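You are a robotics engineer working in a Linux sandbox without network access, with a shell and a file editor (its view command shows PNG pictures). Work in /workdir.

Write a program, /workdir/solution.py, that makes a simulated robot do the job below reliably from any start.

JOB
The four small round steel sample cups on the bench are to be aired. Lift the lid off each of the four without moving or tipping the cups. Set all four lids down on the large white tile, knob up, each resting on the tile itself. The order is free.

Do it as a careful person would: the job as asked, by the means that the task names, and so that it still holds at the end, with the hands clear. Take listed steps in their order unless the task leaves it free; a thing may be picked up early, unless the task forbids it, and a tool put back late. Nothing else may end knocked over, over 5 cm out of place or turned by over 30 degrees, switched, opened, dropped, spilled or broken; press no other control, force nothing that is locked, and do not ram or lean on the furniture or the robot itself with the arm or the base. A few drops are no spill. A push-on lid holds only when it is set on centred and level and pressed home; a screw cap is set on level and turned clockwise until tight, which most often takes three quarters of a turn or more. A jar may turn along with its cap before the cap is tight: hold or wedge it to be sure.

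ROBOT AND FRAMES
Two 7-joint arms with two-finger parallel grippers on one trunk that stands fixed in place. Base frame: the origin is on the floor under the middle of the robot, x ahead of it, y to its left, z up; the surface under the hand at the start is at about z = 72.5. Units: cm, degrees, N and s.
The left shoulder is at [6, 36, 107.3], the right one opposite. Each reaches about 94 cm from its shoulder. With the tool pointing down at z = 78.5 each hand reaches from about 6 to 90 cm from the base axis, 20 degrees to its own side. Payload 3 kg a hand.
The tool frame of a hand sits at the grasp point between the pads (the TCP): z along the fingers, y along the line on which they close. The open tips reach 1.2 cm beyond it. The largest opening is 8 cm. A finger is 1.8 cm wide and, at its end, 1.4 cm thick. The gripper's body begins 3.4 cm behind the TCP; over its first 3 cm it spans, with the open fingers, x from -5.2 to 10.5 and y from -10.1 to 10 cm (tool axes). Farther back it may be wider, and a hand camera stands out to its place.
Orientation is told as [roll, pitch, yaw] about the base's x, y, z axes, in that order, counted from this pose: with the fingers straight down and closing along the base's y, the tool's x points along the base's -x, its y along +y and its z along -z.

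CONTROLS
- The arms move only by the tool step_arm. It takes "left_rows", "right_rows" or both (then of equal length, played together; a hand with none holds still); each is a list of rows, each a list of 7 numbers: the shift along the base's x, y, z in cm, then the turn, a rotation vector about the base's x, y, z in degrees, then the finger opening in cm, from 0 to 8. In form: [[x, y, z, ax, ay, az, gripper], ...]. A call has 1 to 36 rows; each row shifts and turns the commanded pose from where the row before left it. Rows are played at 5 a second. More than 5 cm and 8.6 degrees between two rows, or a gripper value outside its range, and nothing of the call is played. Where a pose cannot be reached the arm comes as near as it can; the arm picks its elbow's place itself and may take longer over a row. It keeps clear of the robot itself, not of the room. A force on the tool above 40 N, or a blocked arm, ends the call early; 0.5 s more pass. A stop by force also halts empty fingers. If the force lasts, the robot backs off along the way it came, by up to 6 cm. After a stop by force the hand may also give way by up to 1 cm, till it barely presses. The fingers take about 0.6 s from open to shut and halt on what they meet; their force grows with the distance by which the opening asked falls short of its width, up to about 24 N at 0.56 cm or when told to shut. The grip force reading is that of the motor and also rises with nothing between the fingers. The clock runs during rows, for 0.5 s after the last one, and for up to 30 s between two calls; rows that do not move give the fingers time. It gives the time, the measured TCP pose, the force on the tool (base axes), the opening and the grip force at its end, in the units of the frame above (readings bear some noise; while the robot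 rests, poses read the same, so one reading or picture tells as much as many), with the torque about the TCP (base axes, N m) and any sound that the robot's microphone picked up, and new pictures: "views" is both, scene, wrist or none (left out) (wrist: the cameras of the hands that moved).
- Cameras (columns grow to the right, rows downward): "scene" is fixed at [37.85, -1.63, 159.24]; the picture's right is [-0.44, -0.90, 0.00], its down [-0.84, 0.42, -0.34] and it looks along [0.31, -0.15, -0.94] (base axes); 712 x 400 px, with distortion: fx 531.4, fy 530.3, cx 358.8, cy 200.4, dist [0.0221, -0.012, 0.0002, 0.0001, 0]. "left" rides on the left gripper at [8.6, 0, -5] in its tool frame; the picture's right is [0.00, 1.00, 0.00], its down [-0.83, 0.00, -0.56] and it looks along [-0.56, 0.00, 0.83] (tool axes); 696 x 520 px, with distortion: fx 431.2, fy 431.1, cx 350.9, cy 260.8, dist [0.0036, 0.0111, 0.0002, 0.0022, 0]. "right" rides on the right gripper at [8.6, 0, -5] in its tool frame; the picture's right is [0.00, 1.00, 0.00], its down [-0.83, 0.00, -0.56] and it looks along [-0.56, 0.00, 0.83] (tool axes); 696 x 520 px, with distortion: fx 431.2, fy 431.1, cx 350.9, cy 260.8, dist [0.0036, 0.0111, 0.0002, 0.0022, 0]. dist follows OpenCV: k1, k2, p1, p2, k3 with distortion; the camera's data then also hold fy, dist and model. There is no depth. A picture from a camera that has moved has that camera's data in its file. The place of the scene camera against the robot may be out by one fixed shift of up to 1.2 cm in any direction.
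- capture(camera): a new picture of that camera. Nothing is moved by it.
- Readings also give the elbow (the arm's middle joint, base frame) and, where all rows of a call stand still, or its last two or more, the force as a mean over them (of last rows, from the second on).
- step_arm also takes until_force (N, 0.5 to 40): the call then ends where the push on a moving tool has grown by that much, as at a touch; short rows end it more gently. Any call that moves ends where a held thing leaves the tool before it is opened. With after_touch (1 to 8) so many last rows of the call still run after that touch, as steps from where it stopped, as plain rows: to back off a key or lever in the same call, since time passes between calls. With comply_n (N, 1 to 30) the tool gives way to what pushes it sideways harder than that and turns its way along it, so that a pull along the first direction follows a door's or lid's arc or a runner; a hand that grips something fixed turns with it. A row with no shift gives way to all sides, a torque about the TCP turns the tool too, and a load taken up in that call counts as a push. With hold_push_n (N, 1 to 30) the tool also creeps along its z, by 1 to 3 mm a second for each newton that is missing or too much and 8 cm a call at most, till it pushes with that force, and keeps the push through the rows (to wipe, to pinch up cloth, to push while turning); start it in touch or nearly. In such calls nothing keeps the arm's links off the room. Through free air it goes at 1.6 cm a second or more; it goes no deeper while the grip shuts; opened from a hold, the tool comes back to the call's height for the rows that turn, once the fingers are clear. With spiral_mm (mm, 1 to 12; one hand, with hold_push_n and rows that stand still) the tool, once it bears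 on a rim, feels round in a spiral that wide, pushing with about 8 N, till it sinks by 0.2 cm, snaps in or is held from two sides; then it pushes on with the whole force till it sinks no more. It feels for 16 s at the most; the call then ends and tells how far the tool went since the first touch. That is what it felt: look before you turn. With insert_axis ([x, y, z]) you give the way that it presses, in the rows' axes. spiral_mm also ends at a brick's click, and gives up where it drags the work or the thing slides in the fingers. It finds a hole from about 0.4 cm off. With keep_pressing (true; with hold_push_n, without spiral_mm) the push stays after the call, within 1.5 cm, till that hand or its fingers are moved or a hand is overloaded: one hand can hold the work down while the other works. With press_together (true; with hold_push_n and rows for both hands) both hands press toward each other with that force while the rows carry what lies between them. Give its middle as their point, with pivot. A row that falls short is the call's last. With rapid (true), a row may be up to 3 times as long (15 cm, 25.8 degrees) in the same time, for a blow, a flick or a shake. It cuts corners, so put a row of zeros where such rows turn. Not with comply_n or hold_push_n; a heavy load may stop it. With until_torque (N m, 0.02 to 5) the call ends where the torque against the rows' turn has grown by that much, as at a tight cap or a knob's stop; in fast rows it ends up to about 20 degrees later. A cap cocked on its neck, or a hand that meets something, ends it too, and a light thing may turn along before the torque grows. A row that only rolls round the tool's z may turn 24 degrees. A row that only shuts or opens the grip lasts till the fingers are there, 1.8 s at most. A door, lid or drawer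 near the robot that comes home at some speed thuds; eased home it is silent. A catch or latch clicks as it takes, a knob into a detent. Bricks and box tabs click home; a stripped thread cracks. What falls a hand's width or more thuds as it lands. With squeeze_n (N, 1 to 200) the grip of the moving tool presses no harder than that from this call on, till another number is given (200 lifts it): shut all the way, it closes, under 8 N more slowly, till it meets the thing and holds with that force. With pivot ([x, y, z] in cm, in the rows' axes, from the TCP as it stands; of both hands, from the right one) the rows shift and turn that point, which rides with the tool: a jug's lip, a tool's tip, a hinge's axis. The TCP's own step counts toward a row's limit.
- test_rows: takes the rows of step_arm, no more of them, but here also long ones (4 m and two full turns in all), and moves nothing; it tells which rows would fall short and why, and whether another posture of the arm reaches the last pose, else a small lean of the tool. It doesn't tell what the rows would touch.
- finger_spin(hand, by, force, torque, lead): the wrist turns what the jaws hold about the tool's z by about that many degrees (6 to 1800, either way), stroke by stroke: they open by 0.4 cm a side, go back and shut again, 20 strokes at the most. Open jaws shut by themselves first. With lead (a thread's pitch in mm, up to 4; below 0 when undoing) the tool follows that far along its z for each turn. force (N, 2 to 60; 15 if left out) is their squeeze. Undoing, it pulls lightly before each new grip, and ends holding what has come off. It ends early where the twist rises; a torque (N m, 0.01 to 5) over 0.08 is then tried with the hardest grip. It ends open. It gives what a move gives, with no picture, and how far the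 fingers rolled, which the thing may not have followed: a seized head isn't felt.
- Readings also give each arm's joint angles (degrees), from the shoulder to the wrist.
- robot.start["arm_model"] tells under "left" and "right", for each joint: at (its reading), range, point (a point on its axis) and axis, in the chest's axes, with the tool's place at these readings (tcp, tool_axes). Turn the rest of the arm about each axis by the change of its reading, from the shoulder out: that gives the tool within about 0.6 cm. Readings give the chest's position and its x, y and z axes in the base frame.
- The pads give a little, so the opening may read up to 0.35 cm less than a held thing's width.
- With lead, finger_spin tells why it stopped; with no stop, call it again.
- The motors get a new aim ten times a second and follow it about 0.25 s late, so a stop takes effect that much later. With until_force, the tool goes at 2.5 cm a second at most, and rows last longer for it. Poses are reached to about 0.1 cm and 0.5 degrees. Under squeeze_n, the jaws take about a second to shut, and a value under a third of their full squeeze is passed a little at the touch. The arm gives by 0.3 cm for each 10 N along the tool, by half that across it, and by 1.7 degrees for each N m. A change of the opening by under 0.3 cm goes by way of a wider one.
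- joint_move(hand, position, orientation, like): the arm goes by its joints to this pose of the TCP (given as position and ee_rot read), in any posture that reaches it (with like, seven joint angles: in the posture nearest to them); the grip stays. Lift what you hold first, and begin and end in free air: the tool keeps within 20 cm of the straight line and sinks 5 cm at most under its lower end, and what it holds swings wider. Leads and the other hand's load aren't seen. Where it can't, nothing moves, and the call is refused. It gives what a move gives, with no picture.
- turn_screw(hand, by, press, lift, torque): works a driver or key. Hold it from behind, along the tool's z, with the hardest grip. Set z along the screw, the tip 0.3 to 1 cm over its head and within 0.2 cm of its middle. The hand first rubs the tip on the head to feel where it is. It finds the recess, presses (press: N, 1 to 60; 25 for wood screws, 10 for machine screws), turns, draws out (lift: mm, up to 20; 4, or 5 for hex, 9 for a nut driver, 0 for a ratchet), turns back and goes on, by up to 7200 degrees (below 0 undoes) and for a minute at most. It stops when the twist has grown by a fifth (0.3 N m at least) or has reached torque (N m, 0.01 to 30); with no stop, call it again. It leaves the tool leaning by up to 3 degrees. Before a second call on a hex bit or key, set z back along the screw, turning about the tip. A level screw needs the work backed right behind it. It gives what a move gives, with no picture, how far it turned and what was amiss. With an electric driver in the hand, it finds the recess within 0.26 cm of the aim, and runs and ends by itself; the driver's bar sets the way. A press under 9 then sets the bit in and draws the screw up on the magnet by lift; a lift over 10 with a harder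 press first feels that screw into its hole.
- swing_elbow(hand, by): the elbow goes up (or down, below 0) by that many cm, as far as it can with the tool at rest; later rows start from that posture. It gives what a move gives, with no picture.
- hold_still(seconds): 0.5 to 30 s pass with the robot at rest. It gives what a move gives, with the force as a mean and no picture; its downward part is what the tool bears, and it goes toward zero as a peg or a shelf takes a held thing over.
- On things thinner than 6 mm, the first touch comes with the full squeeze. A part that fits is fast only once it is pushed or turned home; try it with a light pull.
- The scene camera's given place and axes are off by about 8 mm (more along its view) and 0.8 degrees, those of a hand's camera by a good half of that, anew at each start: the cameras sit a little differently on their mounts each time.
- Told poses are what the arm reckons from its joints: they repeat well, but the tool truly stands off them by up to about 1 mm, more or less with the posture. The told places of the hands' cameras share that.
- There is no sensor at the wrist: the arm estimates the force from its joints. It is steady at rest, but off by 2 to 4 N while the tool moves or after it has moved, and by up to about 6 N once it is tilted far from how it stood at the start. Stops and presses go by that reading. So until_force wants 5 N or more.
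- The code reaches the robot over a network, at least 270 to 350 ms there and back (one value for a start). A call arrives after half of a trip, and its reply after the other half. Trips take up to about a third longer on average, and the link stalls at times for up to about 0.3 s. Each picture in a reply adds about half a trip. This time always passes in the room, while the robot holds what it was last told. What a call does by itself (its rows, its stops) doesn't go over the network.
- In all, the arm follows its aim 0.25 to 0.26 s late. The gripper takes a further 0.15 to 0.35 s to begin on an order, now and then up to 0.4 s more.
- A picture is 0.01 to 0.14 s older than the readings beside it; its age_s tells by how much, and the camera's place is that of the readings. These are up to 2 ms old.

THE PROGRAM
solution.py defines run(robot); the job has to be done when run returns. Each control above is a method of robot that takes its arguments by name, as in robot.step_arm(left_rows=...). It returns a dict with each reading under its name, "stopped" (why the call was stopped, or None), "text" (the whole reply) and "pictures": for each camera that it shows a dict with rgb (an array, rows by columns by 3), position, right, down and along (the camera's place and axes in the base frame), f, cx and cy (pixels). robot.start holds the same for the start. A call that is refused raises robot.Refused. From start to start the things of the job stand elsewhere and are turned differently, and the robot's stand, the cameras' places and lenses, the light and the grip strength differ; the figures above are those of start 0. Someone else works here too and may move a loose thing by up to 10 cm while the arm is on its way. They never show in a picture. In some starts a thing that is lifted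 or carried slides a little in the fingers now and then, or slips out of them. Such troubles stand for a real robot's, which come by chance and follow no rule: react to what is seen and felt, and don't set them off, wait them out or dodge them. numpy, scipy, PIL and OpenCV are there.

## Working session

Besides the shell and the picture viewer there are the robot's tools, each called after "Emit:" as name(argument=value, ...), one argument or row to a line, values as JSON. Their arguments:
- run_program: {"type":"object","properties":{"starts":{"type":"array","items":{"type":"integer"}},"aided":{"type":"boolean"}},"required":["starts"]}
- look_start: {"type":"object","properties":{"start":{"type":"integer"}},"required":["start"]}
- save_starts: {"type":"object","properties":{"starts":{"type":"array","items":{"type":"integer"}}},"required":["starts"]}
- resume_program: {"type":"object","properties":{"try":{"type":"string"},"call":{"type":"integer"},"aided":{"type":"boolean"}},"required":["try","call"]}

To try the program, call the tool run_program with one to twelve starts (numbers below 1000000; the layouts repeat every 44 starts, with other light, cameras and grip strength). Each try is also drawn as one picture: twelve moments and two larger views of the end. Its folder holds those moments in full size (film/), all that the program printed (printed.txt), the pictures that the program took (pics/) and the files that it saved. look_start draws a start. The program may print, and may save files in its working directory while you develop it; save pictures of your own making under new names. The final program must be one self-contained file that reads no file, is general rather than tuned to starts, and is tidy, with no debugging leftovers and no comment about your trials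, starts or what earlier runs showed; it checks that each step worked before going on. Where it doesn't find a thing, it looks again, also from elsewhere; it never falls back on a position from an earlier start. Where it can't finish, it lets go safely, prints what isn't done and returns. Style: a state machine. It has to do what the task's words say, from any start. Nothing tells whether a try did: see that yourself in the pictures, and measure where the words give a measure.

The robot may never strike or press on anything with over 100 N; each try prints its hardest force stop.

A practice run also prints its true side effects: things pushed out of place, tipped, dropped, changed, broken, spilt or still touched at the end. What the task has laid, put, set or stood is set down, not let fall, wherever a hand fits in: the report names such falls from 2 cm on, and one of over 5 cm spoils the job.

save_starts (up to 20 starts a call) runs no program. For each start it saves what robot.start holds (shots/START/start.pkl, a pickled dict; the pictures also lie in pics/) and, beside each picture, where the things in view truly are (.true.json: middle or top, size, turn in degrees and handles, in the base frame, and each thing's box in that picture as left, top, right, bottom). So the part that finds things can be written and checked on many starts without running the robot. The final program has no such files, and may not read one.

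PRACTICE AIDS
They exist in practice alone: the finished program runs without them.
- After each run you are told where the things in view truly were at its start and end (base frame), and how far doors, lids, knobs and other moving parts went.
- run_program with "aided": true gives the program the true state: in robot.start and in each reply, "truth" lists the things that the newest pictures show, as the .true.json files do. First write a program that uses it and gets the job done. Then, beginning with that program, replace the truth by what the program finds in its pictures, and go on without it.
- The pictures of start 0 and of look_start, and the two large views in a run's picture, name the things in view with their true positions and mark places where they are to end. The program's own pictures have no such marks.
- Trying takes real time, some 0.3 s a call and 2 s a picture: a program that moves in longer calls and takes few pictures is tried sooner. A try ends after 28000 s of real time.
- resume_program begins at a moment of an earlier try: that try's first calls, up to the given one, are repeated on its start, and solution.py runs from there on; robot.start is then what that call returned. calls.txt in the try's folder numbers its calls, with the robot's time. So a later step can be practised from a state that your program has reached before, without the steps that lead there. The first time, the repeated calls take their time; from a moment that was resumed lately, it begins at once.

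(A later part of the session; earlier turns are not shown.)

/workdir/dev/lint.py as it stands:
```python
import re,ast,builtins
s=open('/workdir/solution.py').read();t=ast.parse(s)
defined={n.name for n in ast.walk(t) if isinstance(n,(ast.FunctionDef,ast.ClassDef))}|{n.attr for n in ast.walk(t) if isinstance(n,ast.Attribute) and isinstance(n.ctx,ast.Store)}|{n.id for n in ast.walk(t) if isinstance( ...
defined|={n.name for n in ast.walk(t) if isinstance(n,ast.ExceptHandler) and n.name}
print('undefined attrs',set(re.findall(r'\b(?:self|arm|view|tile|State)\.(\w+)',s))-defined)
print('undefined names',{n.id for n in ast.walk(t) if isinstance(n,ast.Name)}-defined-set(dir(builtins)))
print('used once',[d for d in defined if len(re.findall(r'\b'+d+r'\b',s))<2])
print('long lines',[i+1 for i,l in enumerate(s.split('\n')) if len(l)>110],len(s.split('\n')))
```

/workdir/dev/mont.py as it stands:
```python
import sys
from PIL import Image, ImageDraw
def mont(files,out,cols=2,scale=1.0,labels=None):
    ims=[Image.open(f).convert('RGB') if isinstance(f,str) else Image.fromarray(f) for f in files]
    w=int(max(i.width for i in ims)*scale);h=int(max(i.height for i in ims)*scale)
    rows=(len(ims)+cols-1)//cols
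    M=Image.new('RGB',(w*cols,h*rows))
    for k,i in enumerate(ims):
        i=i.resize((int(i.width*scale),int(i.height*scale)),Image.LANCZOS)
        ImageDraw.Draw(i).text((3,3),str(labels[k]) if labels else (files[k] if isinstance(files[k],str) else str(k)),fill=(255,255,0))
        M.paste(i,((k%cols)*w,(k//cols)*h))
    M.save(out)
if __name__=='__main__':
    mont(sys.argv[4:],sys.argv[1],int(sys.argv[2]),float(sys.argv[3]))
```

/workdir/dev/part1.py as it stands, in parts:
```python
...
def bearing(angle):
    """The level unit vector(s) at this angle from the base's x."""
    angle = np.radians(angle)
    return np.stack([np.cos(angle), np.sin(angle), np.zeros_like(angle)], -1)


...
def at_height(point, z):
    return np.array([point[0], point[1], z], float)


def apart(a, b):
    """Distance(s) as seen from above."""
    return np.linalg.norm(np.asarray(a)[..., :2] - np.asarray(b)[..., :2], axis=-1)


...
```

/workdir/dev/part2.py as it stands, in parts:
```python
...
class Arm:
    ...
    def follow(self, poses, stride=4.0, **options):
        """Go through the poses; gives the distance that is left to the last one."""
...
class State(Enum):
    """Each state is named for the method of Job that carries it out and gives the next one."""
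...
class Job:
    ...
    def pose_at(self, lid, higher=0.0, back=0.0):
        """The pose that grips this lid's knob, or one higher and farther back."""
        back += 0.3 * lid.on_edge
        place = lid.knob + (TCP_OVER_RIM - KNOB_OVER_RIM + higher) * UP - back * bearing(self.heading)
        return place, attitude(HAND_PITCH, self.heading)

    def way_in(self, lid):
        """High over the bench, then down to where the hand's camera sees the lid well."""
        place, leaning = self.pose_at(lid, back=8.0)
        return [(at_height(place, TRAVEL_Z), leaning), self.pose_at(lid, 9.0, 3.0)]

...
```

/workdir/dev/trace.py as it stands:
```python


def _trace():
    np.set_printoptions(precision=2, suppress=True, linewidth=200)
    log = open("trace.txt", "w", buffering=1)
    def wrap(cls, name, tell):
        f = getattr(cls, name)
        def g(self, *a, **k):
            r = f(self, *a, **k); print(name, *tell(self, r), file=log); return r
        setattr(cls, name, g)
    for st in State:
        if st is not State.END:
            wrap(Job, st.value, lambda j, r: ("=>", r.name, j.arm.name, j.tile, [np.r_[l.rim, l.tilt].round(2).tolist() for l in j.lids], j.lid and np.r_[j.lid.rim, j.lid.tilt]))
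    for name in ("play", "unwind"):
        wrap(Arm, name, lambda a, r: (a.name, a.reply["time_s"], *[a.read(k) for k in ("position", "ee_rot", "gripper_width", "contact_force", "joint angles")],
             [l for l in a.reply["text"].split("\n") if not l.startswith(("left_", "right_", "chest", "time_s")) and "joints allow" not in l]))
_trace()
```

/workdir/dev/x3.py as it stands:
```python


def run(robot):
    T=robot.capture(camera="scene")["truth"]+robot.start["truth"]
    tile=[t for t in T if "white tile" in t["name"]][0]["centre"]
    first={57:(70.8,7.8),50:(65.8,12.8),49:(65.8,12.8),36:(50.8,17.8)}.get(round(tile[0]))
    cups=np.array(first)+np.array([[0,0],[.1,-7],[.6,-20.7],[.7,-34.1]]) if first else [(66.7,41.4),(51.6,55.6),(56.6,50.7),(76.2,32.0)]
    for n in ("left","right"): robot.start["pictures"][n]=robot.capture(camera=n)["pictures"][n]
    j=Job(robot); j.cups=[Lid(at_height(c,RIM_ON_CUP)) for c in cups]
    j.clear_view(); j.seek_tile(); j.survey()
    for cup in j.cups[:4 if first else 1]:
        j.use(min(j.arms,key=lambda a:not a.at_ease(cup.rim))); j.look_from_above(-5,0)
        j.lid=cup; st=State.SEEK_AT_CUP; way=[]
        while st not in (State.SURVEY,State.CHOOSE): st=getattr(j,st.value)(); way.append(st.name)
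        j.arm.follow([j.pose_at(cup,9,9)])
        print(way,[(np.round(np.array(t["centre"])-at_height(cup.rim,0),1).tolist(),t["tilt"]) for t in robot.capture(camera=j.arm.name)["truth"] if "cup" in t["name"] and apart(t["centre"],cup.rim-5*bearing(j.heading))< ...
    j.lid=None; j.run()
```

```bash
cd /workdir && for s in 0 2 7 34; do echo == $s; cat runs/019_start$s/printed.txt | cut -c1-400; done; cat dev/x1.py | head -50; ls runs/022_start2 runs/022_start2/pics | head -60
```

```text
== 0
4.6 ('flat', [-5.7, -1.2, 75.2], 40)
5.9 ('dome', [-9.6, -0.2, 73.8], 142)
3.2 ('dome', [-4.7, -1.2, 75.7], 73)
4.1 ('dome', [-4.6, -0.3, 75.7], 73)
== 2
3.3 ('flat', [-4.3, -1.4, 75.7], 75)
4.9 ('dome', [-4.7, 0.9, 75.7], 64)
4.0 ('dome', [-0.1, 7.1, 77.6], 0)
5.9 ('dome', [-7.6, 0.1, 73.7], 0)
== 7
4.7 ('dome', [-5.7, 0.4, 73.7], 0)
3.2 ('flat', [-11.7, -1.1, 73.8], 141)
5.8 ('dome', [-5.8, -0.6, 75.3], 43)
4.1 ('dome', [-4.7, -0.2, 75.8], 62)
== 34
5.5 ('flat', [-5.2, -5.5, 73.7], 0)
5.3 ('dome', [-4.4, -1.0, 75.7], 76)
3.7 ('dome', [-8.7, -7.1, 73.8], 143)
4.1 ('dome', [-8.1, -9.0, 73.8], 143)


def run(robot):
    def mk(n,s):
        a=Arm.__new__(Arm); a.robot,a.name,a.side=robot,n,s; a.shoulder=np.array([6.,36*s,0]); a.parking=(np.array([30.0, 52.0*s, TRAVEL_Z]), attitude(0, 0)); a.reply=robot.hold_still(seconds=0.5); a.pose=a.read_pose(); a.opening=WIDE; return a
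    j=Job.__new__(Job); j.robot=robot; j.arms=[mk("right",-1),mk("left",1)]; j.arm=j.arms[1]; j.tried=[]
    j.tile=Tile(np.array([59.2,-24.0,TILE_Z]),63.5)
    j.cups=[Lid(np.array([x,y,RIM_ON_CUP])) for x,y in ((76.6,-12.8),(76.1,1),(76.6,-26.2),(76,7.9))]
    lid=Lid(np.array([76.1,-25.8,RIM_ON_CUP]))
    j.lids=[lid]+[Lid(np.array([x,y,RIM_ON_TILE])) for x,y in ((61,-15.6),(56.1,-25.5),(58.4,-33.1))]
    for k in range(2):
        for lid,arm,spot in j.moves():
            for turn in (0,-30*arm.side):
                goal = at_height(spot, CARRY_RIM_Z + TCP_OVER_RIM), attitude(HAND_PITCH, j.heading + turn)
                print(arm.name,turn,robot.test_rows(**{f"{arm.name}_rows": arm.rows(j.whole_way(lid,goal), 200.0, 180.0)})["text"][:420])
        j.use(j.arms[0])
runs/022_start2:
calls.txt
film
film.png
pics
printed.txt
solution.py
trace.txt

runs/022_start2/pics:
098_right.json
098_right.png
099_scene.json
099_scene.png
100_left.json
100_left.png
101_right.json
101_right.png
105_scene.json
105_scene.png
107_right.json
107_right.png
111_right.json
111_right.png
114_right.json
114_right.png
116_right.json
116_right.png
119_right.json
119_right.png
121_right.json
121_right.png
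124_right.json
124_right.png
126_right.json
126_right.png
128_right.json
128_right.png
131_right.json
131_right.png
134_right.json
134_right.png
136_right.json
136_right.png
139_right.json
139_right.png
142_right.json
142_right.png
145_right.json
145_right.png
147_right.json
147_right.png
156_right.json
156_right.png
159_right.json
159_right.png
161_right.json
161_right.png
170_right.json
170_right.png
```

View /workdir/runs/022_start2/film.png

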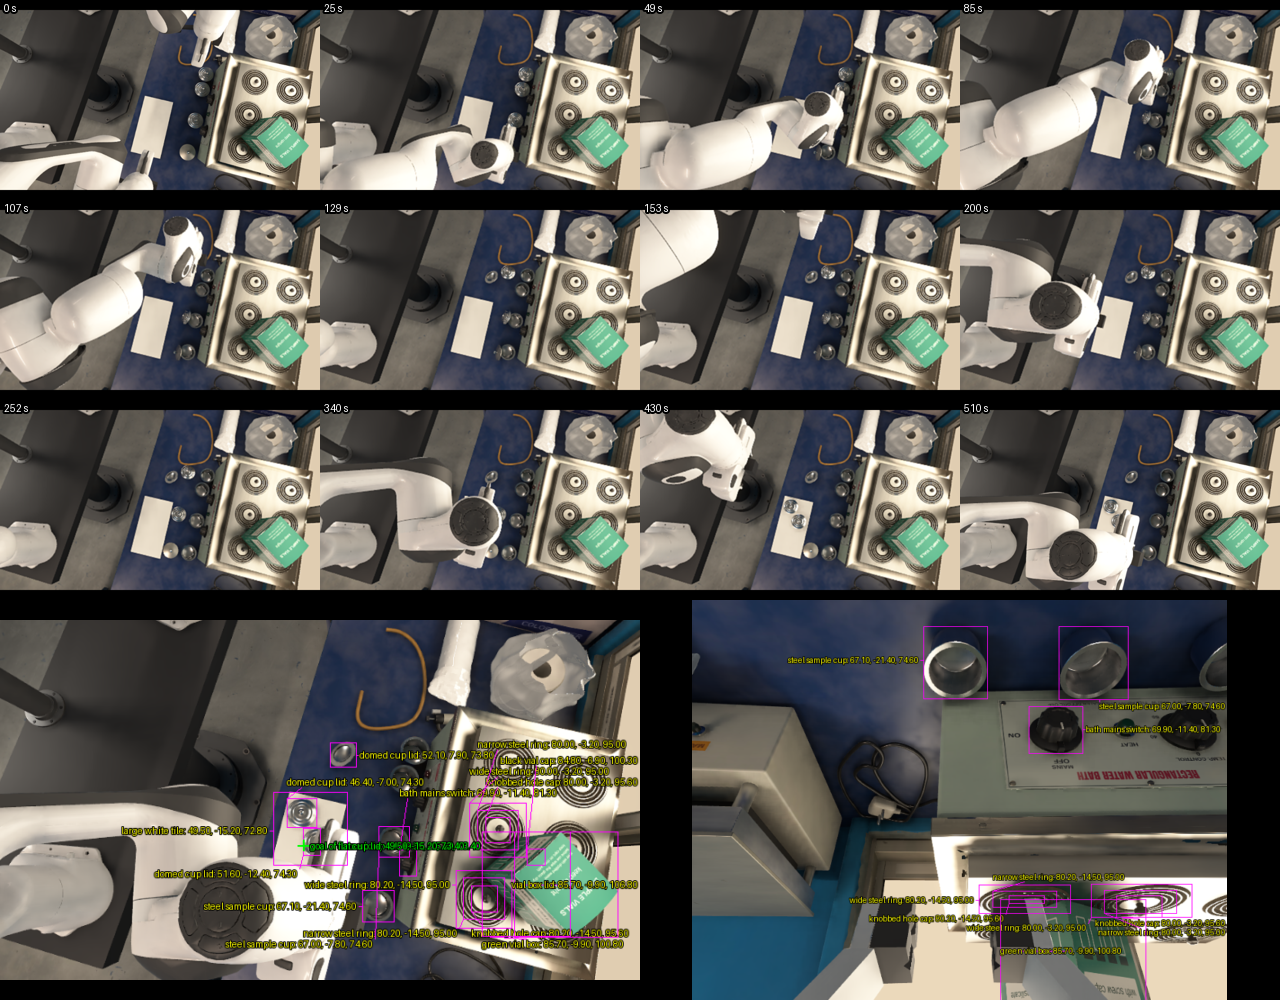

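```bash
cd /workdir && python - <<'E'
import sys
sys.path.insert(0,'dev'); from sub import sub
sub('dev/x3.py',[("        j.lid=cup; st=State.SEEK_AT_CUP; way=[]\n","""        j.arm.follow(j.way_in(cup)[:1]+[j.pose_at(cup,9,9)])
        print("before",[(np.round(np.array(t["centre"])-at_height(cup.rim,0),1).tolist(),t["tilt"]) for t in robot.capture(camera=j.arm.name)["truth"] if "cup" in t["name"] and apart(t["centre"],cup.rim-5*bearing(j.heading))<6.5])
        j.lid=cup; st=State.SEEK_AT_CUP; way=[]\n"""),("j.heading))<6])","j.heading))<6.5])")])
E
cat dev/part1.py dev/part2.py dev/trace.py dev/x3.py > solution.py; python dev/lint.py
```

```text
undefined attrs set()
undefined names set()
used once []
long lines [974, 976, 977, 985, 992, 996] 998
```

Emit:
resume_program(
  try="019_start0",
  call=77,
  aided=true,
)

```text
start 0: the program ran to its end; ended at 573 s after 215 calls; force stops 0; side effects: cup lid was dropped, not set down; picture: runs/023_start0/film.png
truly, at the start (base frame, cm): domed cup lid middle [70.8, 7.8, 77.6], turned -90.0 degrees; large white tile middle [57.4, -28.1, 72.8], turned -90.0 degrees; domed cup lid middle [70.9, 0.8, 77.6], turned -67.0 degrees; domed cup lid middle [71.4, -12.9, 77.6], turned -21.0 degrees; flat cup lid middle [71.5, -26.3, 77.6], turned 25.0 degrees; steel sample cup middle [71.5, -26.3, 74.6], turned 25.0 degrees; bath mains switch middle [74.9, -16.4, 81.3], turned to 0.0 degrees (shut 0.0, open 90.0); amber rubber tube middle [64.8, 22.1, 72.9]; steel sample cup middle [70.8, 7.8, 74.6], turned -90.0 degrees; bath temperature dial middle [74.5, -3.5, 81.3], turned to 0.0 degrees (shut 0.0, open 260.0); steel sample cup middle [71.4, -12.9, 74.6], turned -21.0 degrees; steel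 sample cup middle [70.9, 0.8, 74.6], turned -67.0 degrees; knobbed hole cap middle [84.8, 3.2, 95.6], turned -89.0 degrees; pipette plunger middle [72.8, 16.5, 73.8], slid to -0.0 (shut 0.0, open 1.2); wide steel ring middle [84.8, 3.2, 95.0], turned -89.0 degrees; narrow steel ring middle [84.8, 3.2, 95.0], turned -89.0 degrees
truly, at the end (base frame, cm): domed cup lid middle [54.9, -19.7, 74.3], turned -112.0 degrees; large white tile middle [57.4, -28.1, 72.8], turned -90.0 degrees; domed cup lid middle [61.8, -13.0, 73.8], turned 177.0 degrees; knobbed hole cap middle [85.0, -8.2, 95.6], turned -89.0 degrees; wide steel ring middle [85.0, -8.2, 95.0], turned -89.0 degrees; narrow steel ring middle [85.0, -8.2, 95.0], turned -89.0 degrees; knobbed hole cap middle [85.2, -19.5, 95.6], turned -89.0 degrees; wide steel ring middle [85.2, -19.5, 95.0], turned -89.0 degrees; narrow steel ring middle [85.2, -19.5, 95.0], turned -89.0 degrees; bath mains switch middle [74.9, -16.4, 81.3], turned to 0.0 degrees (shut 0.0, open 90.0); bath temperature dial middle [74.5, -3.5, 81.3], turned to 0.0 degrees (shut 0.0, open 260.0); green vial box middle [90.7, -14.9, 100.8], turned -124.0 degrees; knobbed hole cap middle [84.8, 3.2, 95.6], turned -89.0 degrees; wide steel ring middle [84.8, 3.2, 95.0], turned -89.0 degrees; narrow steel ring middle [84.8, 3.2, 95.0], turned -89.0 degrees; six-hole bath cover middle [90.9, -8.1, 94.0], turned -89.0 degrees
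truly, parts that move: bath mains switch turns from 0 (shut) to 90 (open) degrees: 0 at the start, 0 to 0 on the way, 0 at the end; bath temperature dial turns from 0 (shut) to 260 (open) degrees: 0 at the start, 0 to 0 on the way, 0 at the end; pipette plunger slides from 0 (shut) to 12 (open) mm: -0 at the start, -0 to -0 on the way, -0 at the end; hot plate dial turns from 0 (shut) to 270 (open) degrees: 0 at the start, 0 to 0 on the way, 0 at the end
before [([-4.5, -0.2, 75.7], 73), ([0.0, 0.0, 74.6], 0)]
['GRASP', 'LAY_FLAT', 'RELEASE', 'SURVEY'] [([-7.7, -0.2, 73.7], 0), ([0.5, 0.0, 74.6], 0)]
before [([-4.6, -1.1, 75.7], 73), ([0.0, 0.0, 74.6], 0)]
['GRASP', 'LAY_FLAT', 'RELEASE', 'SURVEY'] [([-7.7, -1.0, 73.7], 0), ([0.7, 0.1, 74.6], 0)]
before [([-9.6, -0.1, 73.8], 142), ([0.2, -0.0, 74.6], 0)]
['CHOOSE'] [([-9.6, -0.1, 73.8], 142), ([0.2, -0.0, 74.6], 0)]
before [([-5.6, -1.1, 75.2], 40), ([0.2, 0.0, 74.6], 0)]
['GRASP', 'LAY_FLAT', 'RELEASE', 'SURVEY'] [([-8.2, -1.2, 74.3], 0), ([0.2, 0.1, 74.6], 0)]
Trying again: the lid is not where it was seen.
Trying again: the lid is not where it was seen.
Not done: 2 of the lids could not be found knob up.
```

Emit:
resume_program(
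  try="019_start7",
  call=75,
  aided=true,
)

```text
start 7: the program ran to its end; ended at 520 s after 186 calls; force stops 0; side effects: none; picture: runs/024_start7/film.png
truly, at the start (base frame, cm): domed cup lid middle [50.8, 17.8, 77.6], turned -90.0 degrees; large white tile middle [35.6, -2.0, 72.8], turned 90.0 degrees; domed cup lid middle [50.9, 10.8, 77.6], turned -67.0 degrees; domed cup lid middle [51.4, -2.9, 77.6], turned -21.0 degrees; flat cup lid middle [51.5, -16.3, 77.6], turned 25.0 degrees; knobbed hole cap middle [65.2, -9.5, 95.6], turned -89.0 degrees; wide steel ring middle [65.2, -9.5, 95.0], turned -89.0 degrees; narrow steel ring middle [65.2, -9.5, 95.0], turned -89.0 degrees; knobbed hole cap middle [64.8, 13.2, 95.6], turned -89.0 degrees; wide steel ring middle [64.8, 13.2, 95.0], turned -89.0 degrees; narrow steel ring middle [64.8, 13.2, 95.0], turned -89.0 degrees; bath temperature dial middle [54.5, 6.5, 81.3], turned to 0.0 degrees (shut 0.0, open 260.0); steel sample cup middle [50.8, 17.8, 74.6], turned -90.0 degrees; green vial box middle [70.7, -4.9, 100.8], turned -124.0 degrees; steel sample cup middle [50.9, 10.8, 74.6], turned -67.0 degrees; vial box lid middle [70.7, -4.9, 106.8], turned to -0.0 degrees (shut 0.0, open 160.0)
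truly, at the end (base frame, cm): domed cup lid middle [33.2, 6.3, 74.3], turned -82.0 degrees; large white tile middle [35.6, -2.0, 72.8], turned 90.0 degrees; domed cup lid middle [37.7, 0.6, 74.3], turned -68.0 degrees; knobbed hole cap middle [65.0, 1.8, 95.6], turned -89.0 degrees; wide steel ring middle [65.0, 1.8, 95.0], turned -89.0 degrees; narrow steel ring middle [65.0, 1.8, 95.0], turned -89.0 degrees; knobbed hole cap middle [65.2, -9.5, 95.6], turned -89.0 degrees; wide steel ring middle [65.2, -9.5, 95.0], turned -89.0 degrees; narrow steel ring middle [65.2, -9.5, 95.0], turned -89.0 degrees; bath mains switch middle [54.9, -6.4, 81.3], turned to 0.0 degrees (shut 0.0, open 90.0); bath temperature dial middle [54.5, 6.5, 81.3], turned to 0.0 degrees (shut 0.0, open 260.0); vial box lid middle [70.7, -4.9, 106.8], turned to -0.0 degrees (shut 0.0, open 160.0); green vial box middle [70.7, -4.9, 100.8], turned -124.0 degrees; knobbed hole cap middle [64.8, 13.2, 95.6], turned -89.0 degrees; wide steel ring middle [64.8, 13.2, 95.0], turned -89.0 degrees; narrow steel ring middle [64.8, 13.2, 95.0], turned -89.0 degrees
truly, parts that move: bath temperature dial turns from 0 (shut) to 260 (open) degrees: 0 at the start, 0 to 0 on the way, 0 at the end; vial box lid turns from 0 (shut) to 160 (open) degrees: -0 at the start, -0 to -0 on the way, -0 at the end; pipette plunger slides from 0 (shut) to 12 (open) mm: -0 at the start, -0 to -0 on the way, -0 at the end; hot plate dial turns from 0 (shut) to 270 (open) degrees: 0 at the start, 0 to 0 on the way, 0 at the end; bath mains switch turns from 0 (shut) to 90 (open) degrees: 0 at the start, 0 to 0 on the way, 0 at the end
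before [([-4.8, -0.1, 75.8], 62), ([0.0, 0.0, 74.6], 0)]
['GRASP', 'LAY_FLAT', 'RELEASE', 'SURVEY'] [([-7.7, -0.1, 73.7], 0), ([0.5, 0.1, 74.6], 0)]
before [([-5.8, -0.5, 75.3], 43), ([0.2, 0.0, 74.6], 0)]
['GRASP', 'LAY_FLAT', 'RELEASE', 'SURVEY'] [([-7.2, -1.0, 74.1], 10), ([0.2, 0.0, 74.6], 0)]
before [([-5.7, 0.5, 73.7], 0), ([0.1, -0.0, 74.6], 0)]
['CHOOSE'] [([-5.7, 0.5, 73.7], 0), ([0.1, -0.0, 74.6], 0)]
before [([0.0, 0.0, 74.6], 0)]
['CHOOSE'] [([0.0, 0.0, 74.6], 0)]
Not done: 1 of the lids could not be found knob up.
```

```bash
cd /workdir && cat dev/tr.sh dev/st.sh; grep -n -v "^play\|^unwind" runs/023_start0/trace.txt | cut -c1-330
```

```text
#!/bin/bash
# tr.sh run pattern before after : compact trace excerpt
sed 's/Tile(centre=array//; s/angle=np.float64(\([0-9]*\.[0-9]\)[0-9]*)/\1/; s/  */ /g; s/the force on the tool changed by as much as was asked.*/TOUCH/' /workdir/runs/$1/trace.txt | grep -B${3:-0} -A${4:-0} -- "$2" | cut -c1-${5:-230}
#!/bin/bash
# st.sh run pattern : state lines only
grep -E "^(${2:-survey|choose|approach|aim})" /workdir/runs/$1/trace.txt | sed 's/Tile(centre=array(\[\([^]]*\), *73.1 *\]), angle=[^ ]*) /T(\1) /; s/  */ /g; s/, 0.0\]/]/g; s/76.57/C/g; s/73.37/T/g; s/72.77/B/g; s/\([0-9]\.[0-9]\)[0-9]/\1/g; s/, / /g' | cut -c1-200
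3:clear_view => SEEK_TILE right None [] None
4:seek_tile => SURVEY right Tile(centre=array([ 56.76, -27.61,  73.1 ]), angle=np.float64(90.41078308175197)) [] None
14:survey => CHOOSE right Tile(centre=array([ 57.44, -28.07,  73.1 ]), angle=np.float64(90.3263441519186)) [] None
18:seek_at_cup => GRASP right Tile(centre=array([ 57.44, -28.07,  73.1 ]), angle=np.float64(90.3263441519186)) [] [67.22  7.63 75.49 67.14]
21:grasp => LAY_FLAT right Tile(centre=array([ 57.44, -28.07,  73.1 ]), angle=np.float64(90.3263441519186)) [] [67.22  7.63 75.49 67.14]
24:lay_flat => RELEASE right Tile(centre=array([ 57.44, -28.07,  73.1 ]), angle=np.float64(90.3263441519186)) [] [67.22  7.63 75.49 67.14]
27:release => SURVEY right Tile(centre=array([ 57.44, -28.07,  73.1 ]), angle=np.float64(90.3263441519186)) [] [67.22  7.63 75.49 67.14]
32:seek_at_cup => GRASP right Tile(centre=array([ 57.44, -28.07,  73.1 ]), angle=np.float64(90.3263441519186)) [] [67.21 -0.08 75.44 65.23]
35:grasp => LAY_FLAT right Tile(centre=array([ 57.44, -28.07,  73.1 ]), angle=np.float64(90.3263441519186)) [] [67.21 -0.08 75.44 65.23]
38:lay_flat => RELEASE right Tile(centre=array([ 57.44, -28.07,  73.1 ]), angle=np.float64(90.3263441519186)) [] [67.21 -0.08 75.44 65.23]
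41:release => SURVEY right Tile(centre=array([ 57.44, -28.07,  73.1 ]), angle=np.float64(90.3263441519186)) [] [67.21 -0.08 75.44 65.23]
47:seek_at_cup => CHOOSE right Tile(centre=array([ 57.44, -28.07,  73.1 ]), angle=np.float64(90.3263441519186)) [] None
52:seek_at_cup => GRASP right Tile(centre=array([ 57.44, -28.07,  73.1 ]), angle=np.float64(90.3263441519186)) [] [ 66.38 -27.21  74.52  38.59]
55:grasp => LAY_FLAT right Tile(centre=array([ 57.44, -28.07,  73.1 ]), angle=np.float64(90.3263441519186)) [] [ 66.38 -27.21  74.52  38.59]
58:lay_flat => RELEASE right Tile(centre=array([ 57.44, -28.07,  73.1 ]), angle=np.float64(90.3263441519186)) [] [ 66.38 -27.21  74.52  38.59]
61:release => SURVEY right Tile(centre=array([ 57.44, -28.07,  73.1 ]), angle=np.float64(90.3263441519186)) [] [ 66.38 -27.21  74.52  38.59]
65:clear_view => SEEK_TILE right Tile(centre=array([ 57.44, -28.07,  73.1 ]), angle=np.float64(90.3263441519186)) [] None
66:seek_tile => SURVEY right Tile(centre=array([ 56.76, -27.61,  73.1 ]), angle=np.float64(90.40753288911276)) [] None
73:survey => CHOOSE right Tile(centre=array([ 57.41, -28.05,  73.1 ]), angle=np.float64(90.24509298996874)) [[63.2, 7.65, 72.77, 0.0], [63.29, -0.13, 72.77, 0.0], [62.48, -13.82, 73.56, 19.03], [63.46, -27.42, 73.37, 0.0]] None
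74:choose => APPROACH right Tile(centre=array([ 57.41, -28.05,  73.1 ]), angle=np.float64(90.24509298996874)) [[63.2, 7.65, 72.77, 0.0], [63.29, -0.13, 72.77, 0.0], [62.48, -13.82, 73.56, 19.03], [63.46, -27.42, 73.37, 0.0]] [63.2   7.65 72.77  0.  ]
76:approach => AIM right Tile(centre=array([ 57.41, -28.05,  73.1 ]), angle=np.float64(90.24509298996874)) [[63.29, -0.13, 72.77, 0.0], [62.48, -13.82, 73.56, 19.03], [63.46, -27.42, 73.37, 0.0]] [63.14  7.67 72.77  0.  ]
78:aim => GRASP right Tile(centre=array([ 57.41, -28.05,  73.1 ]), angle=np.float64(90.24509298996874)) [[63.29, -0.13, 72.77, 0.0], [62.48, -13.82, 73.56, 19.03], [63.46, -27.42, 73.37, 0.0]] [63.1   7.69 72.77  0.  ]
81:grasp => CARRY right Tile(centre=array([ 57.41, -28.05,  73.1 ]), angle=np.float64(90.24509298996874)) [[63.29, -0.13, 72.77, 0.0], [62.48, -13.82, 73.56, 19.03], [63.46, -27.42, 73.37, 0.0]] [63.1   7.69 72.77  0.  ]
84:carry => SET_DOWN right Tile(centre=array([ 57.41, -28.05,  73.1 ]), angle=np.float64(90.24509298996874)) [[63.29, -0.13, 72.77, 0.0], [62.48, -13.82, 73.56, 19.03], [63.46, -27.42, 73.37, 0.0]] [63.1   7.69 72.77  0.  ]
86:set_down => RELEASE right Tile(centre=array([ 57.41, -28.05,  73.1 ]), angle=np.float64(90.24509298996874)) [[63.29, -0.13, 72.77, 0.0], [62.48, -13.82, 73.56, 19.03], [63.46, -27.42, 73.37, 0.0]] [63.1   7.69 72.77  0.  ]
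89:release => SURVEY right Tile(centre=array([ 57.41, -28.05,  73.1 ]), angle=np.float64(90.24509298996874)) [[63.29, -0.13, 72.77, 0.0], [62.48, -13.82, 73.56, 19.03], [63.46, -27.42, 73.37, 0.0]] [63.1   7.69 72.77  0.  ]
96:survey => CHOOSE right Tile(centre=array([ 57.43, -28.06,  73.1 ]), angle=np.float64(90.4148536875767)) [[63.27, -0.15, 72.77, 0.0], [62.5, -13.87, 73.54, 18.73], [63.48, -27.42, 73.37, 0.0], [54.94, -19.64, 73.37, 0.0]] [63.1   7.69 72.77  0.  ]
97:choose => APPROACH right Tile(centre=array([ 57.43, -28.06,  73.1 ]), angle=np.float64(90.4148536875767)) [[63.27, -0.15, 72.77, 0.0], [62.5, -13.87, 73.54, 18.73], [63.48, -27.42, 73.37, 0.0], [54.94, -19.64, 73.37, 0.0]] [63.27 -0.15 72.77  0.  ]
99:approach => AIM right Tile(centre=array([ 57.43, -28.06,  73.1 ]), angle=np.float64(90.4148536875767)) [[62.5, -13.87, 73.54, 18.73], [63.48, -27.42, 73.37, 0.0], [54.94, -19.64, 73.37, 0.0]] [63.28 -0.1  72.77  0.  ]
101:aim => GRASP right Tile(centre=array([ 57.43, -28.06,  73.1 ]), angle=np.float64(90.4148536875767)) [[62.5, -13.87, 73.54, 18.73], [63.48, -27.42, 73.37, 0.0], [54.94, -19.64, 73.37, 0.0]] [63.25 -0.13 72.77  0.  ]
104:grasp => CARRY right Tile(centre=array([ 57.43, -28.06,  73.1 ]), angle=np.float64(90.4148536875767)) [[62.5, -13.87, 73.54, 18.73], [63.48, -27.42, 73.37, 0.0], [54.94, -19.64, 73.37, 0.0]] [63.25 -0.13 72.77  0.  ]
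107:carry => SET_DOWN right Tile(centre=array([ 57.43, -28.06,  73.1 ]), angle=np.float64(90.4148536875767)) [[62.5, -13.87, 73.54, 18.73], [63.48, -27.42, 73.37, 0.0], [54.94, -19.64, 73.37, 0.0]] [63.25 -0.13 72.77  0.  ]
109:set_down => RELEASE right Tile(centre=array([ 57.43, -28.06,  73.1 ]), angle=np.float64(90.4148536875767)) [[62.5, -13.87, 73.54, 18.73], [63.48, -27.42, 73.37, 0.0], [54.94, -19.64, 73.37, 0.0]] [63.25 -0.13 72.77  0.  ]
112:release => SURVEY right Tile(centre=array([ 57.43, -28.06,  73.1 ]), angle=np.float64(90.4148536875767)) [[62.5, -13.87, 73.54, 18.73], [63.48, -27.42, 73.37, 0.0], [54.94, -19.64, 73.37, 0.0]] [63.25 -0.13 72.77  0.  ]
119:survey => CHOOSE right Tile(centre=array([ 57.47, -28.06,  73.1 ]), angle=np.float64(90.25082728312354)) [[62.49, -13.83, 73.58, 19.41], [63.48, -27.41, 73.37, 0.0], [55.06, -30.88, 73.37, 0.0], [54.96, -19.61, 73.37, 0.0]] [63.25 -0.13 72.77  0.  ]
120:choose => APPROACH right Tile(centre=array([ 57.47, -28.06,  73.1 ]), angle=np.float64(90.25082728312354)) [[62.49, -13.83, 73.58, 19.41], [63.48, -27.41, 73.37, 0.0], [55.06, -30.88, 73.37, 0.0], [54.96, -19.61, 73.37, 0.0]] [ 62.49 -13.83  73.58  19.41]
122:approach => SURVEY right Tile(centre=array([ 57.47, -28.06,  73.1 ]), angle=np.float64(90.25082728312354)) [[63.48, -27.41, 73.37, 0.0], [55.06, -30.88, 73.37, 0.0], [54.96, -19.61, 73.37, 0.0]] [ 62.49 -13.83  73.58  19.41]
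129:survey => CHOOSE right Tile(centre=array([ 57.43, -28.08,  73.1 ]), angle=np.float64(90.33390223049216)) [[62.58, -13.86, 73.43, 16.56], [63.48, -27.4, 73.37, 0.0], [55.06, -30.9, 73.37, 0.0], [54.95, -19.65, 73.37, 0.0]] [ 62.49 -13.83  73.58  19.41]
130:choose => APPROACH right Tile(centre=array([ 57.43, -28.08,  73.1 ]), angle=np.float64(90.33390223049216)) [[62.58, -13.86, 73.43, 16.56], [63.48, -27.4, 73.37, 0.0], [55.06, -30.9, 73.37, 0.0], [54.95, -19.65, 73.37, 0.0]] [ 63.48 -27.4   73.37   0.  ]
132:approach => AIM right Tile(centre=array([ 57.43, -28.08,  73.1 ]), angle=np.float64(90.33390223049216)) [[62.58, -13.86, 73.43, 16.56], [55.06, -30.9, 73.37, 0.0], [54.95, -19.65, 73.37, 0.0]] [ 63.13 -27.42  73.48   2.74]
134:aim => GRASP right Tile(centre=array([ 57.43, -28.08,  73.1 ]), angle=np.float64(90.33390223049216)) [[62.58, -13.86, 73.43, 16.56], [55.06, -30.9, 73.37, 0.0], [54.95, -19.65, 73.37, 0.0]] [ 63.35 -27.4   73.37   0.  ]
137:grasp => CARRY right Tile(centre=array([ 57.43, -28.08,  73.1 ]), angle=np.float64(90.33390223049216)) [[62.58, -13.86, 73.43, 16.56], [55.06, -30.9, 73.37, 0.0], [54.95, -19.65, 73.37, 0.0]] [ 63.35 -27.4   73.37   0.  ]
140:carry => SET_DOWN right Tile(centre=array([ 57.43, -28.08,  73.1 ]), angle=np.float64(90.33390223049216)) [[62.58, -13.86, 73.43, 16.56], [55.06, -30.9, 73.37, 0.0], [54.95, -19.65, 73.37, 0.0]] [ 63.35 -27.4   73.37   0.  ]
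142:set_down => RELEASE right Tile(centre=array([ 57.43, -28.08,  73.1 ]), angle=np.float64(90.33390223049216)) [[62.58, -13.86, 73.43, 16.56], [55.06, -30.9, 73.37, 0.0], [54.95, -19.65, 73.37, 0.0]] [ 63.35 -27.4   73.37   0.  ]
145:release => SURVEY right Tile(centre=array([ 57.43, -28.08,  73.1 ]), angle=np.float64(90.33390223049216)) [[62.58, -13.86, 73.43, 16.56], [55.06, -30.9, 73.37, 0.0], [54.95, -19.65, 73.37, 0.0]] [ 63.35 -27.4   73.37   0.  ]
152:survey => CHOOSE right Tile(centre=array([ 57.44, -28.07,  73.1 ]), angle=np.float64(90.32606959148038)) [[62.52, -13.87, 73.51, 18.2], [59.99, -25.31, 73.37, 0.0], [57.22, -34.76, 73.51, 3.51], [54.94, -19.61, 73.37, 0.0]] [ 63.35 -27.4   73.37   0.  ]
153:choose => APPROACH right Tile(centre=array([ 57.44, -28.07,  73.1 ]), angle=np.float64(90.32606959148038)) [[62.52, -13.87, 73.51, 18.2], [59.99, -25.31, 73.37, 0.0], [57.22, -34.76, 73.51, 3.51], [54.94, -19.61, 73.37, 0.0]] [ 57.22 -34.76  73.51   3.51]
155:approach => AIM right Tile(centre=array([ 57.44, -28.07,  73.1 ]), angle=np.float64(90.32606959148038)) [[62.52, -13.87, 73.51, 18.2], [59.99, -25.31, 73.37, 0.0], [54.94, -19.61, 73.37, 0.0]] [ 57.24 -34.69  73.37   0.  ]
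157:aim => GRASP right Tile(centre=array([ 57.44, -28.07,  73.1 ]), angle=np.float64(90.32606959148038)) [[62.52, -13.87, 73.51, 18.2], [59.99, -25.31, 73.37, 0.0], [54.94, -19.61, 73.37, 0.0]] [ 57.19 -34.7   73.37   0.  ]
160:grasp => CARRY right Tile(centre=array([ 57.44, -28.07,  73.1 ]), angle=np.float64(90.32606959148038)) [[62.52, -13.87, 73.51, 18.2], [59.99, -25.31, 73.37, 0.0], [54.94, -19.61, 73.37, 0.0]] [ 57.19 -34.7   73.37   0.  ]
163:carry => SET_DOWN right Tile(centre=array([ 57.44, -28.07,  73.1 ]), angle=np.float64(90.32606959148038)) [[62.52, -13.87, 73.51, 18.2], [59.99, -25.31, 73.37, 0.0], [54.94, -19.61, 73.37, 0.0]] [ 57.19 -34.7   73.37   0.  ]
165:set_down => RELEASE right Tile(centre=array([ 57.44, -28.07,  73.1 ]), angle=np.float64(90.32606959148038)) [[62.52, -13.87, 73.51, 18.2], [59.99, -25.31, 73.37, 0.0], [54.94, -19.61, 73.37, 0.0]] [ 57.19 -34.7   73.37   0.  ]
168:release => SURVEY right Tile(centre=array([ 57.44, -28.07,  73.1 ]), angle=np.float64(90.32606959148038)) [[62.52, -13.87, 73.51, 18.2], [59.99, -25.31, 73.37, 0.0], [54.94, -19.61, 73.37, 0.0]] [ 57.19 -34.7   73.37   0.  ]
175:survey => CHOOSE right Tile(centre=array([ 57.45, -28.06,  73.1 ]), angle=np.float64(90.42311437568223)) [[62.47, -13.86, 73.6, 19.88], [60.11, -36.46, 73.37, 0.0], [60.0, -25.32, 73.37, 0.0], [54.94, -19.64, 73.37, 0.0]] [ 57.19 -34.7   73.37   0.  ]
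176:choose => APPROACH right Tile(centre=array([ 57.45, -28.06,  73.1 ]), angle=np.float64(90.42311437568223)) [[62.47, -13.86, 73.6, 19.88], [60.11, -36.46, 73.37, 0.0], [60.0, -25.32, 73.37, 0.0], [54.94, -19.64, 73.37, 0.0]] [ 62.47 -13.86  73.6   19.88]
178:approach => SURVEY right Tile(centre=array([ 57.45, -28.06,  73.1 ]), angle=np.float64(90.42311437568223)) [[60.11, -36.46, 73.37, 0.0], [60.0, -25.32, 73.37, 0.0], [54.94, -19.64, 73.37, 0.0]] [ 62.47 -13.86  73.6   19.88]
188:survey => SEEK_AT_CUP right Tile(centre=array([ 57.4 , -28.06,  73.1 ]), angle=np.float64(90.29964757385322)) [[54.96, -19.82, 73.37, 0.0], [59.89, -25.4, 73.37, 0.0]] [ 62.47 -13.86  73.6   19.88]
191:seek_at_cup => CHOOSE right Tile(centre=array([ 57.4 , -28.06,  73.1 ]), angle=np.float64(90.29964757385322)) [[54.96, -19.82, 73.37, 0.0], [59.89, -25.4, 73.37, 0.0]] None
192:choose => FINISH right Tile(centre=array([ 57.4 , -28.06,  73.1 ]), angle=np.float64(90.29964757385322)) [[54.96, -19.82, 73.37, 0.0], [59.89, -25.4, 73.37, 0.0]] None
193:finish => END right Tile(centre=array([ 57.4 , -28.06,  73.1 ]), angle=np.float64(90.29964757385322)) [[54.96, -19.82, 73.37, 0.0], [59.89, -25.4, 73.37, 0.0]] None
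```

View /workdir/runs/023_start0/film.png

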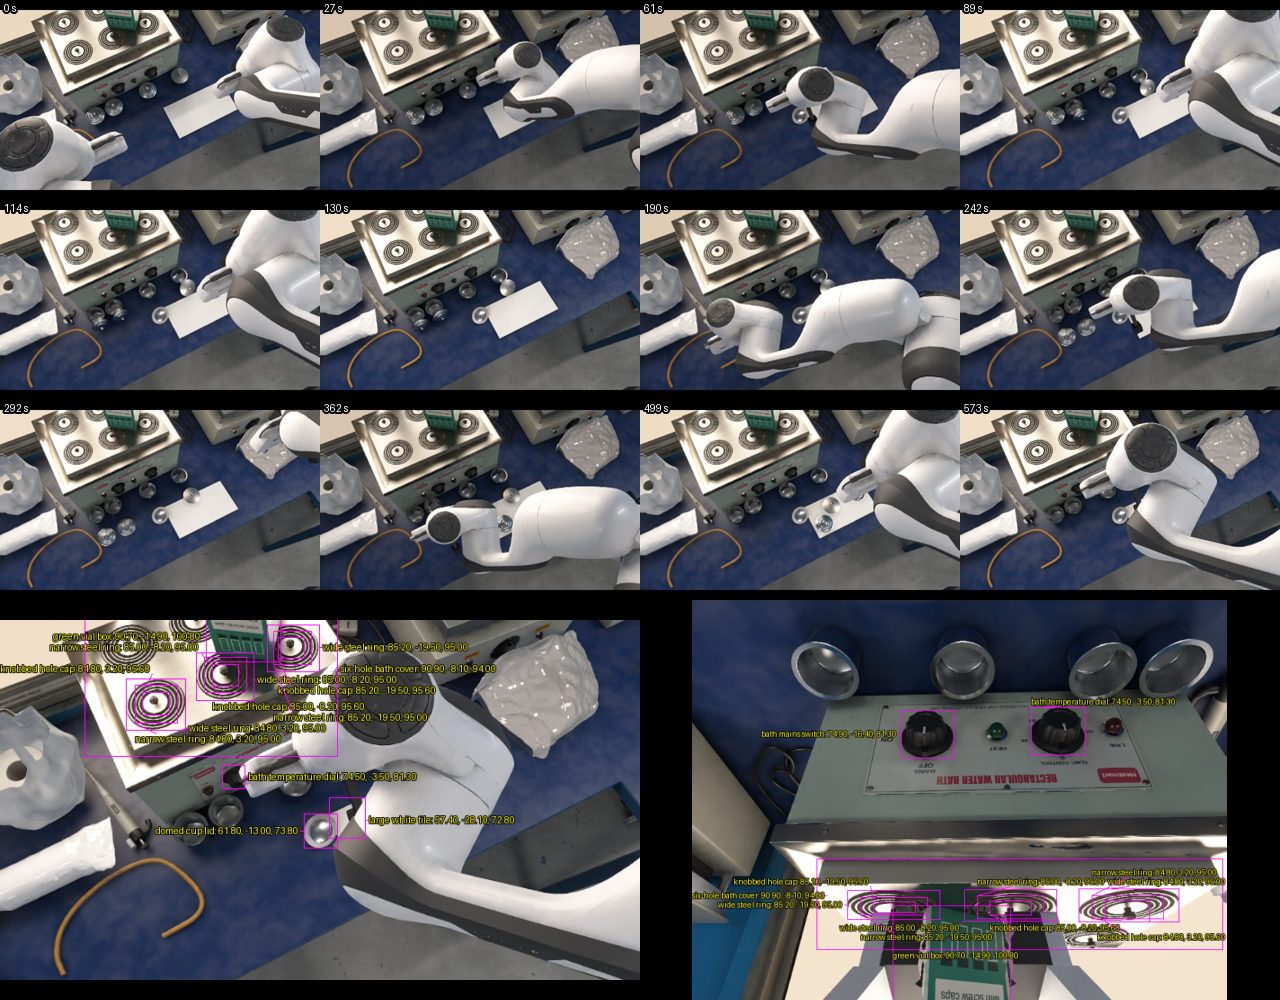

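```bash
cd /workdir && sed -n 130,147p runs/023_start0/trace.txt | grep "^play" | sed 's/  */ /g' | cut -c1-200; ls runs/023_start0/pics | grep png | tr '\n' ' '; grep -n "capture" runs/023_start0/calls.txt | tail -32 | cut -c1-70
```

```text
play right 431.5 [ 60.35 -27.67 85.27] [ 0. -20.1 1.4] 2.25 [0. 0. 1.1] [ 10.2 18.9 -3.9 139.3 -18.7 2. 24. ] []
play right 434.4 [ 62.49 -27.48 78.93] [ -0.1 -19.9 0.9] 2.25 [0.7 0.4 1.6] [ 12.8 31.2 -6.6 132.3 -18.4 -3.3 25.4] []
play right 437.6 [ 63.3 -27.47 75.98] [ -0.1 -19.9 0.9] 2.25 [0.3 0.1 2. ] [ 13.2 36.7 -7.1 128.9 -17.9 -5.5 25.5] []
play right 439.0 [ 63.3 -27.47 75.96] [ -0.1 -19.9 1.4] 1.04 [-0.3 0.4 1.5] [ 12.8 36.7 -6.8 128.9 -18.2 -5.5 25.1] []
play right 441.7 [ 63.3 -27.49 80.94] [ -0.1 -19.9 1.4] 1.04 [ 0. 0.9 -0.5] [ 10.4 28.7 -4.3 131.8 -18.2 -0.2 23.8] []
play right 443.4 [ 59.85 -25.4 80.32] [ -0.1 -19.9 1.4] 1.04 [ 1.2 -0.1 0.5] [ 19. 27.2 -10. 137.3 -18. -4. 27.7] []
play right 447.1 [ 59.85 -25.38 75.97] [ -0.1 -19.9 1.4] 1.04 [0.4 0.2 1.7] [ 20.4 34.7 -11.2 134.7 -17. -8.9 28.1] ["stopped in row 10 (right hand): the force on the tool changed by as much as was as
play right 448.8 [ 59.85 -25.38 75.97] [ -0.1 -19.9 1.4] 2.34 [0.3 0.5 1.1] [ 20.4 34.7 -11.2 134.7 -17. -8.9 28.1] []
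play right 450.2 [ 59.84 -25.39 78.93] [ -0.1 -19.9 1.4] 2.34 [ 1. 0.3 -0.1] [ 19.6 29.5 -10.5 136.7 -17.4 -5.7 27.5] []
play right 452.9 [ 52.42 -28.13 104. ] [ 0.1 -0.5 1.2] 7.96 [1.7 1.2 1.2] [ 3.3 -11.4 6.2 136.4 1.5 54.4 7.3] []
097_right.png 098_scene.png 099_left.png 100_right.png 104_scene.png 106_right.png 109_right.png 111_right.png 114_right.png 116_right.png 119_right.png 121_right.png 124_right.png 126_right.png 128_right.png 131_right.png 140_right.png 143_right.png 145_right.png 147_right.png 156_right.png 159_right.png 161_right.png 163_right.png 167_right.png 169_right.png 171_right.png 173_right.png 182_right.png 186_scene.png 188_right.png 191_right.png 194_right.png 196_right.png 198_right.png 201_right.png 204_right.png 209_right.png 215_right.png 217_right.png 219_right.png 221_right.png 224_right.png 227_right.png 229_right.png 235_right.png 240_right.png 243_right.png 245_right.png 247_right.png 249_right.png 252_right.png 255_right.png 258_right.png 260_right.png 262_right.png 264_right.png 268_right.png 270_right.png 275_right.png 281_right.png 283_right.png 285_right.png 287_right.png 289_right.png 293_right.png 295_right.png 300_right.png 306_right.png 308_right.png 310_right.png 312_right.png 314_right.png 317_right.png 320_right.png 322_right.png 324_right.png 326_right.png 328_right.png 330_right.png 333_right.png 335_right.png 337_right.png 213:213 400.5 s capture
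215:215 405.1 s capture
218:218 412.3 s capture
220:220 417.5 s capture
222:222 421.3 s capture
224:224 426.2 s capture
227:227 431.9 s capture
229:229 434.9 s capture
234:234 443.8 s capture
239:239 453.2 s capture
241:241 457.3 s capture
243:243 462.5 s capture
245:245 466.0 s capture
247:247 470.7 s capture
250:250 477.5 s capture
252:252 480.4 s capture
257:257 489.2 s capture
262:262 498.9 s capture
264:264 503.9 s capture
266:266 509.2 s capture
268:268 513.1 s capture
270:270 517.6 s capture
273:273 523.8 s capture
275:275 528.8 s capture
277:277 533.9 s capture
279:279 539.5 s capture
281:281 543.3 s capture
283:283 547.6 s capture
285:285 554.6 s capture
287:287 559.9 s capture
289:289 564.3 s capture
291:291 569.6 s capture
```

```bash
cd /workdir && P=runs/023_start0/pics; python dev/mont.py dev/m1.png 3 0.6 $P/258_right.png $P/264_right.png $P/268_right.png $P/270_right.png $P/275_right.png $P/281_right.png; python dev/mont.py dev/m2.png 4 0.5 $P/320_right.png $P/322_right.png $P/324_right.png $P/326_right.png $P/328_right.png $P/330_right.png $P/333_right.png $P/335_right.png
```

```text
(no output)
```

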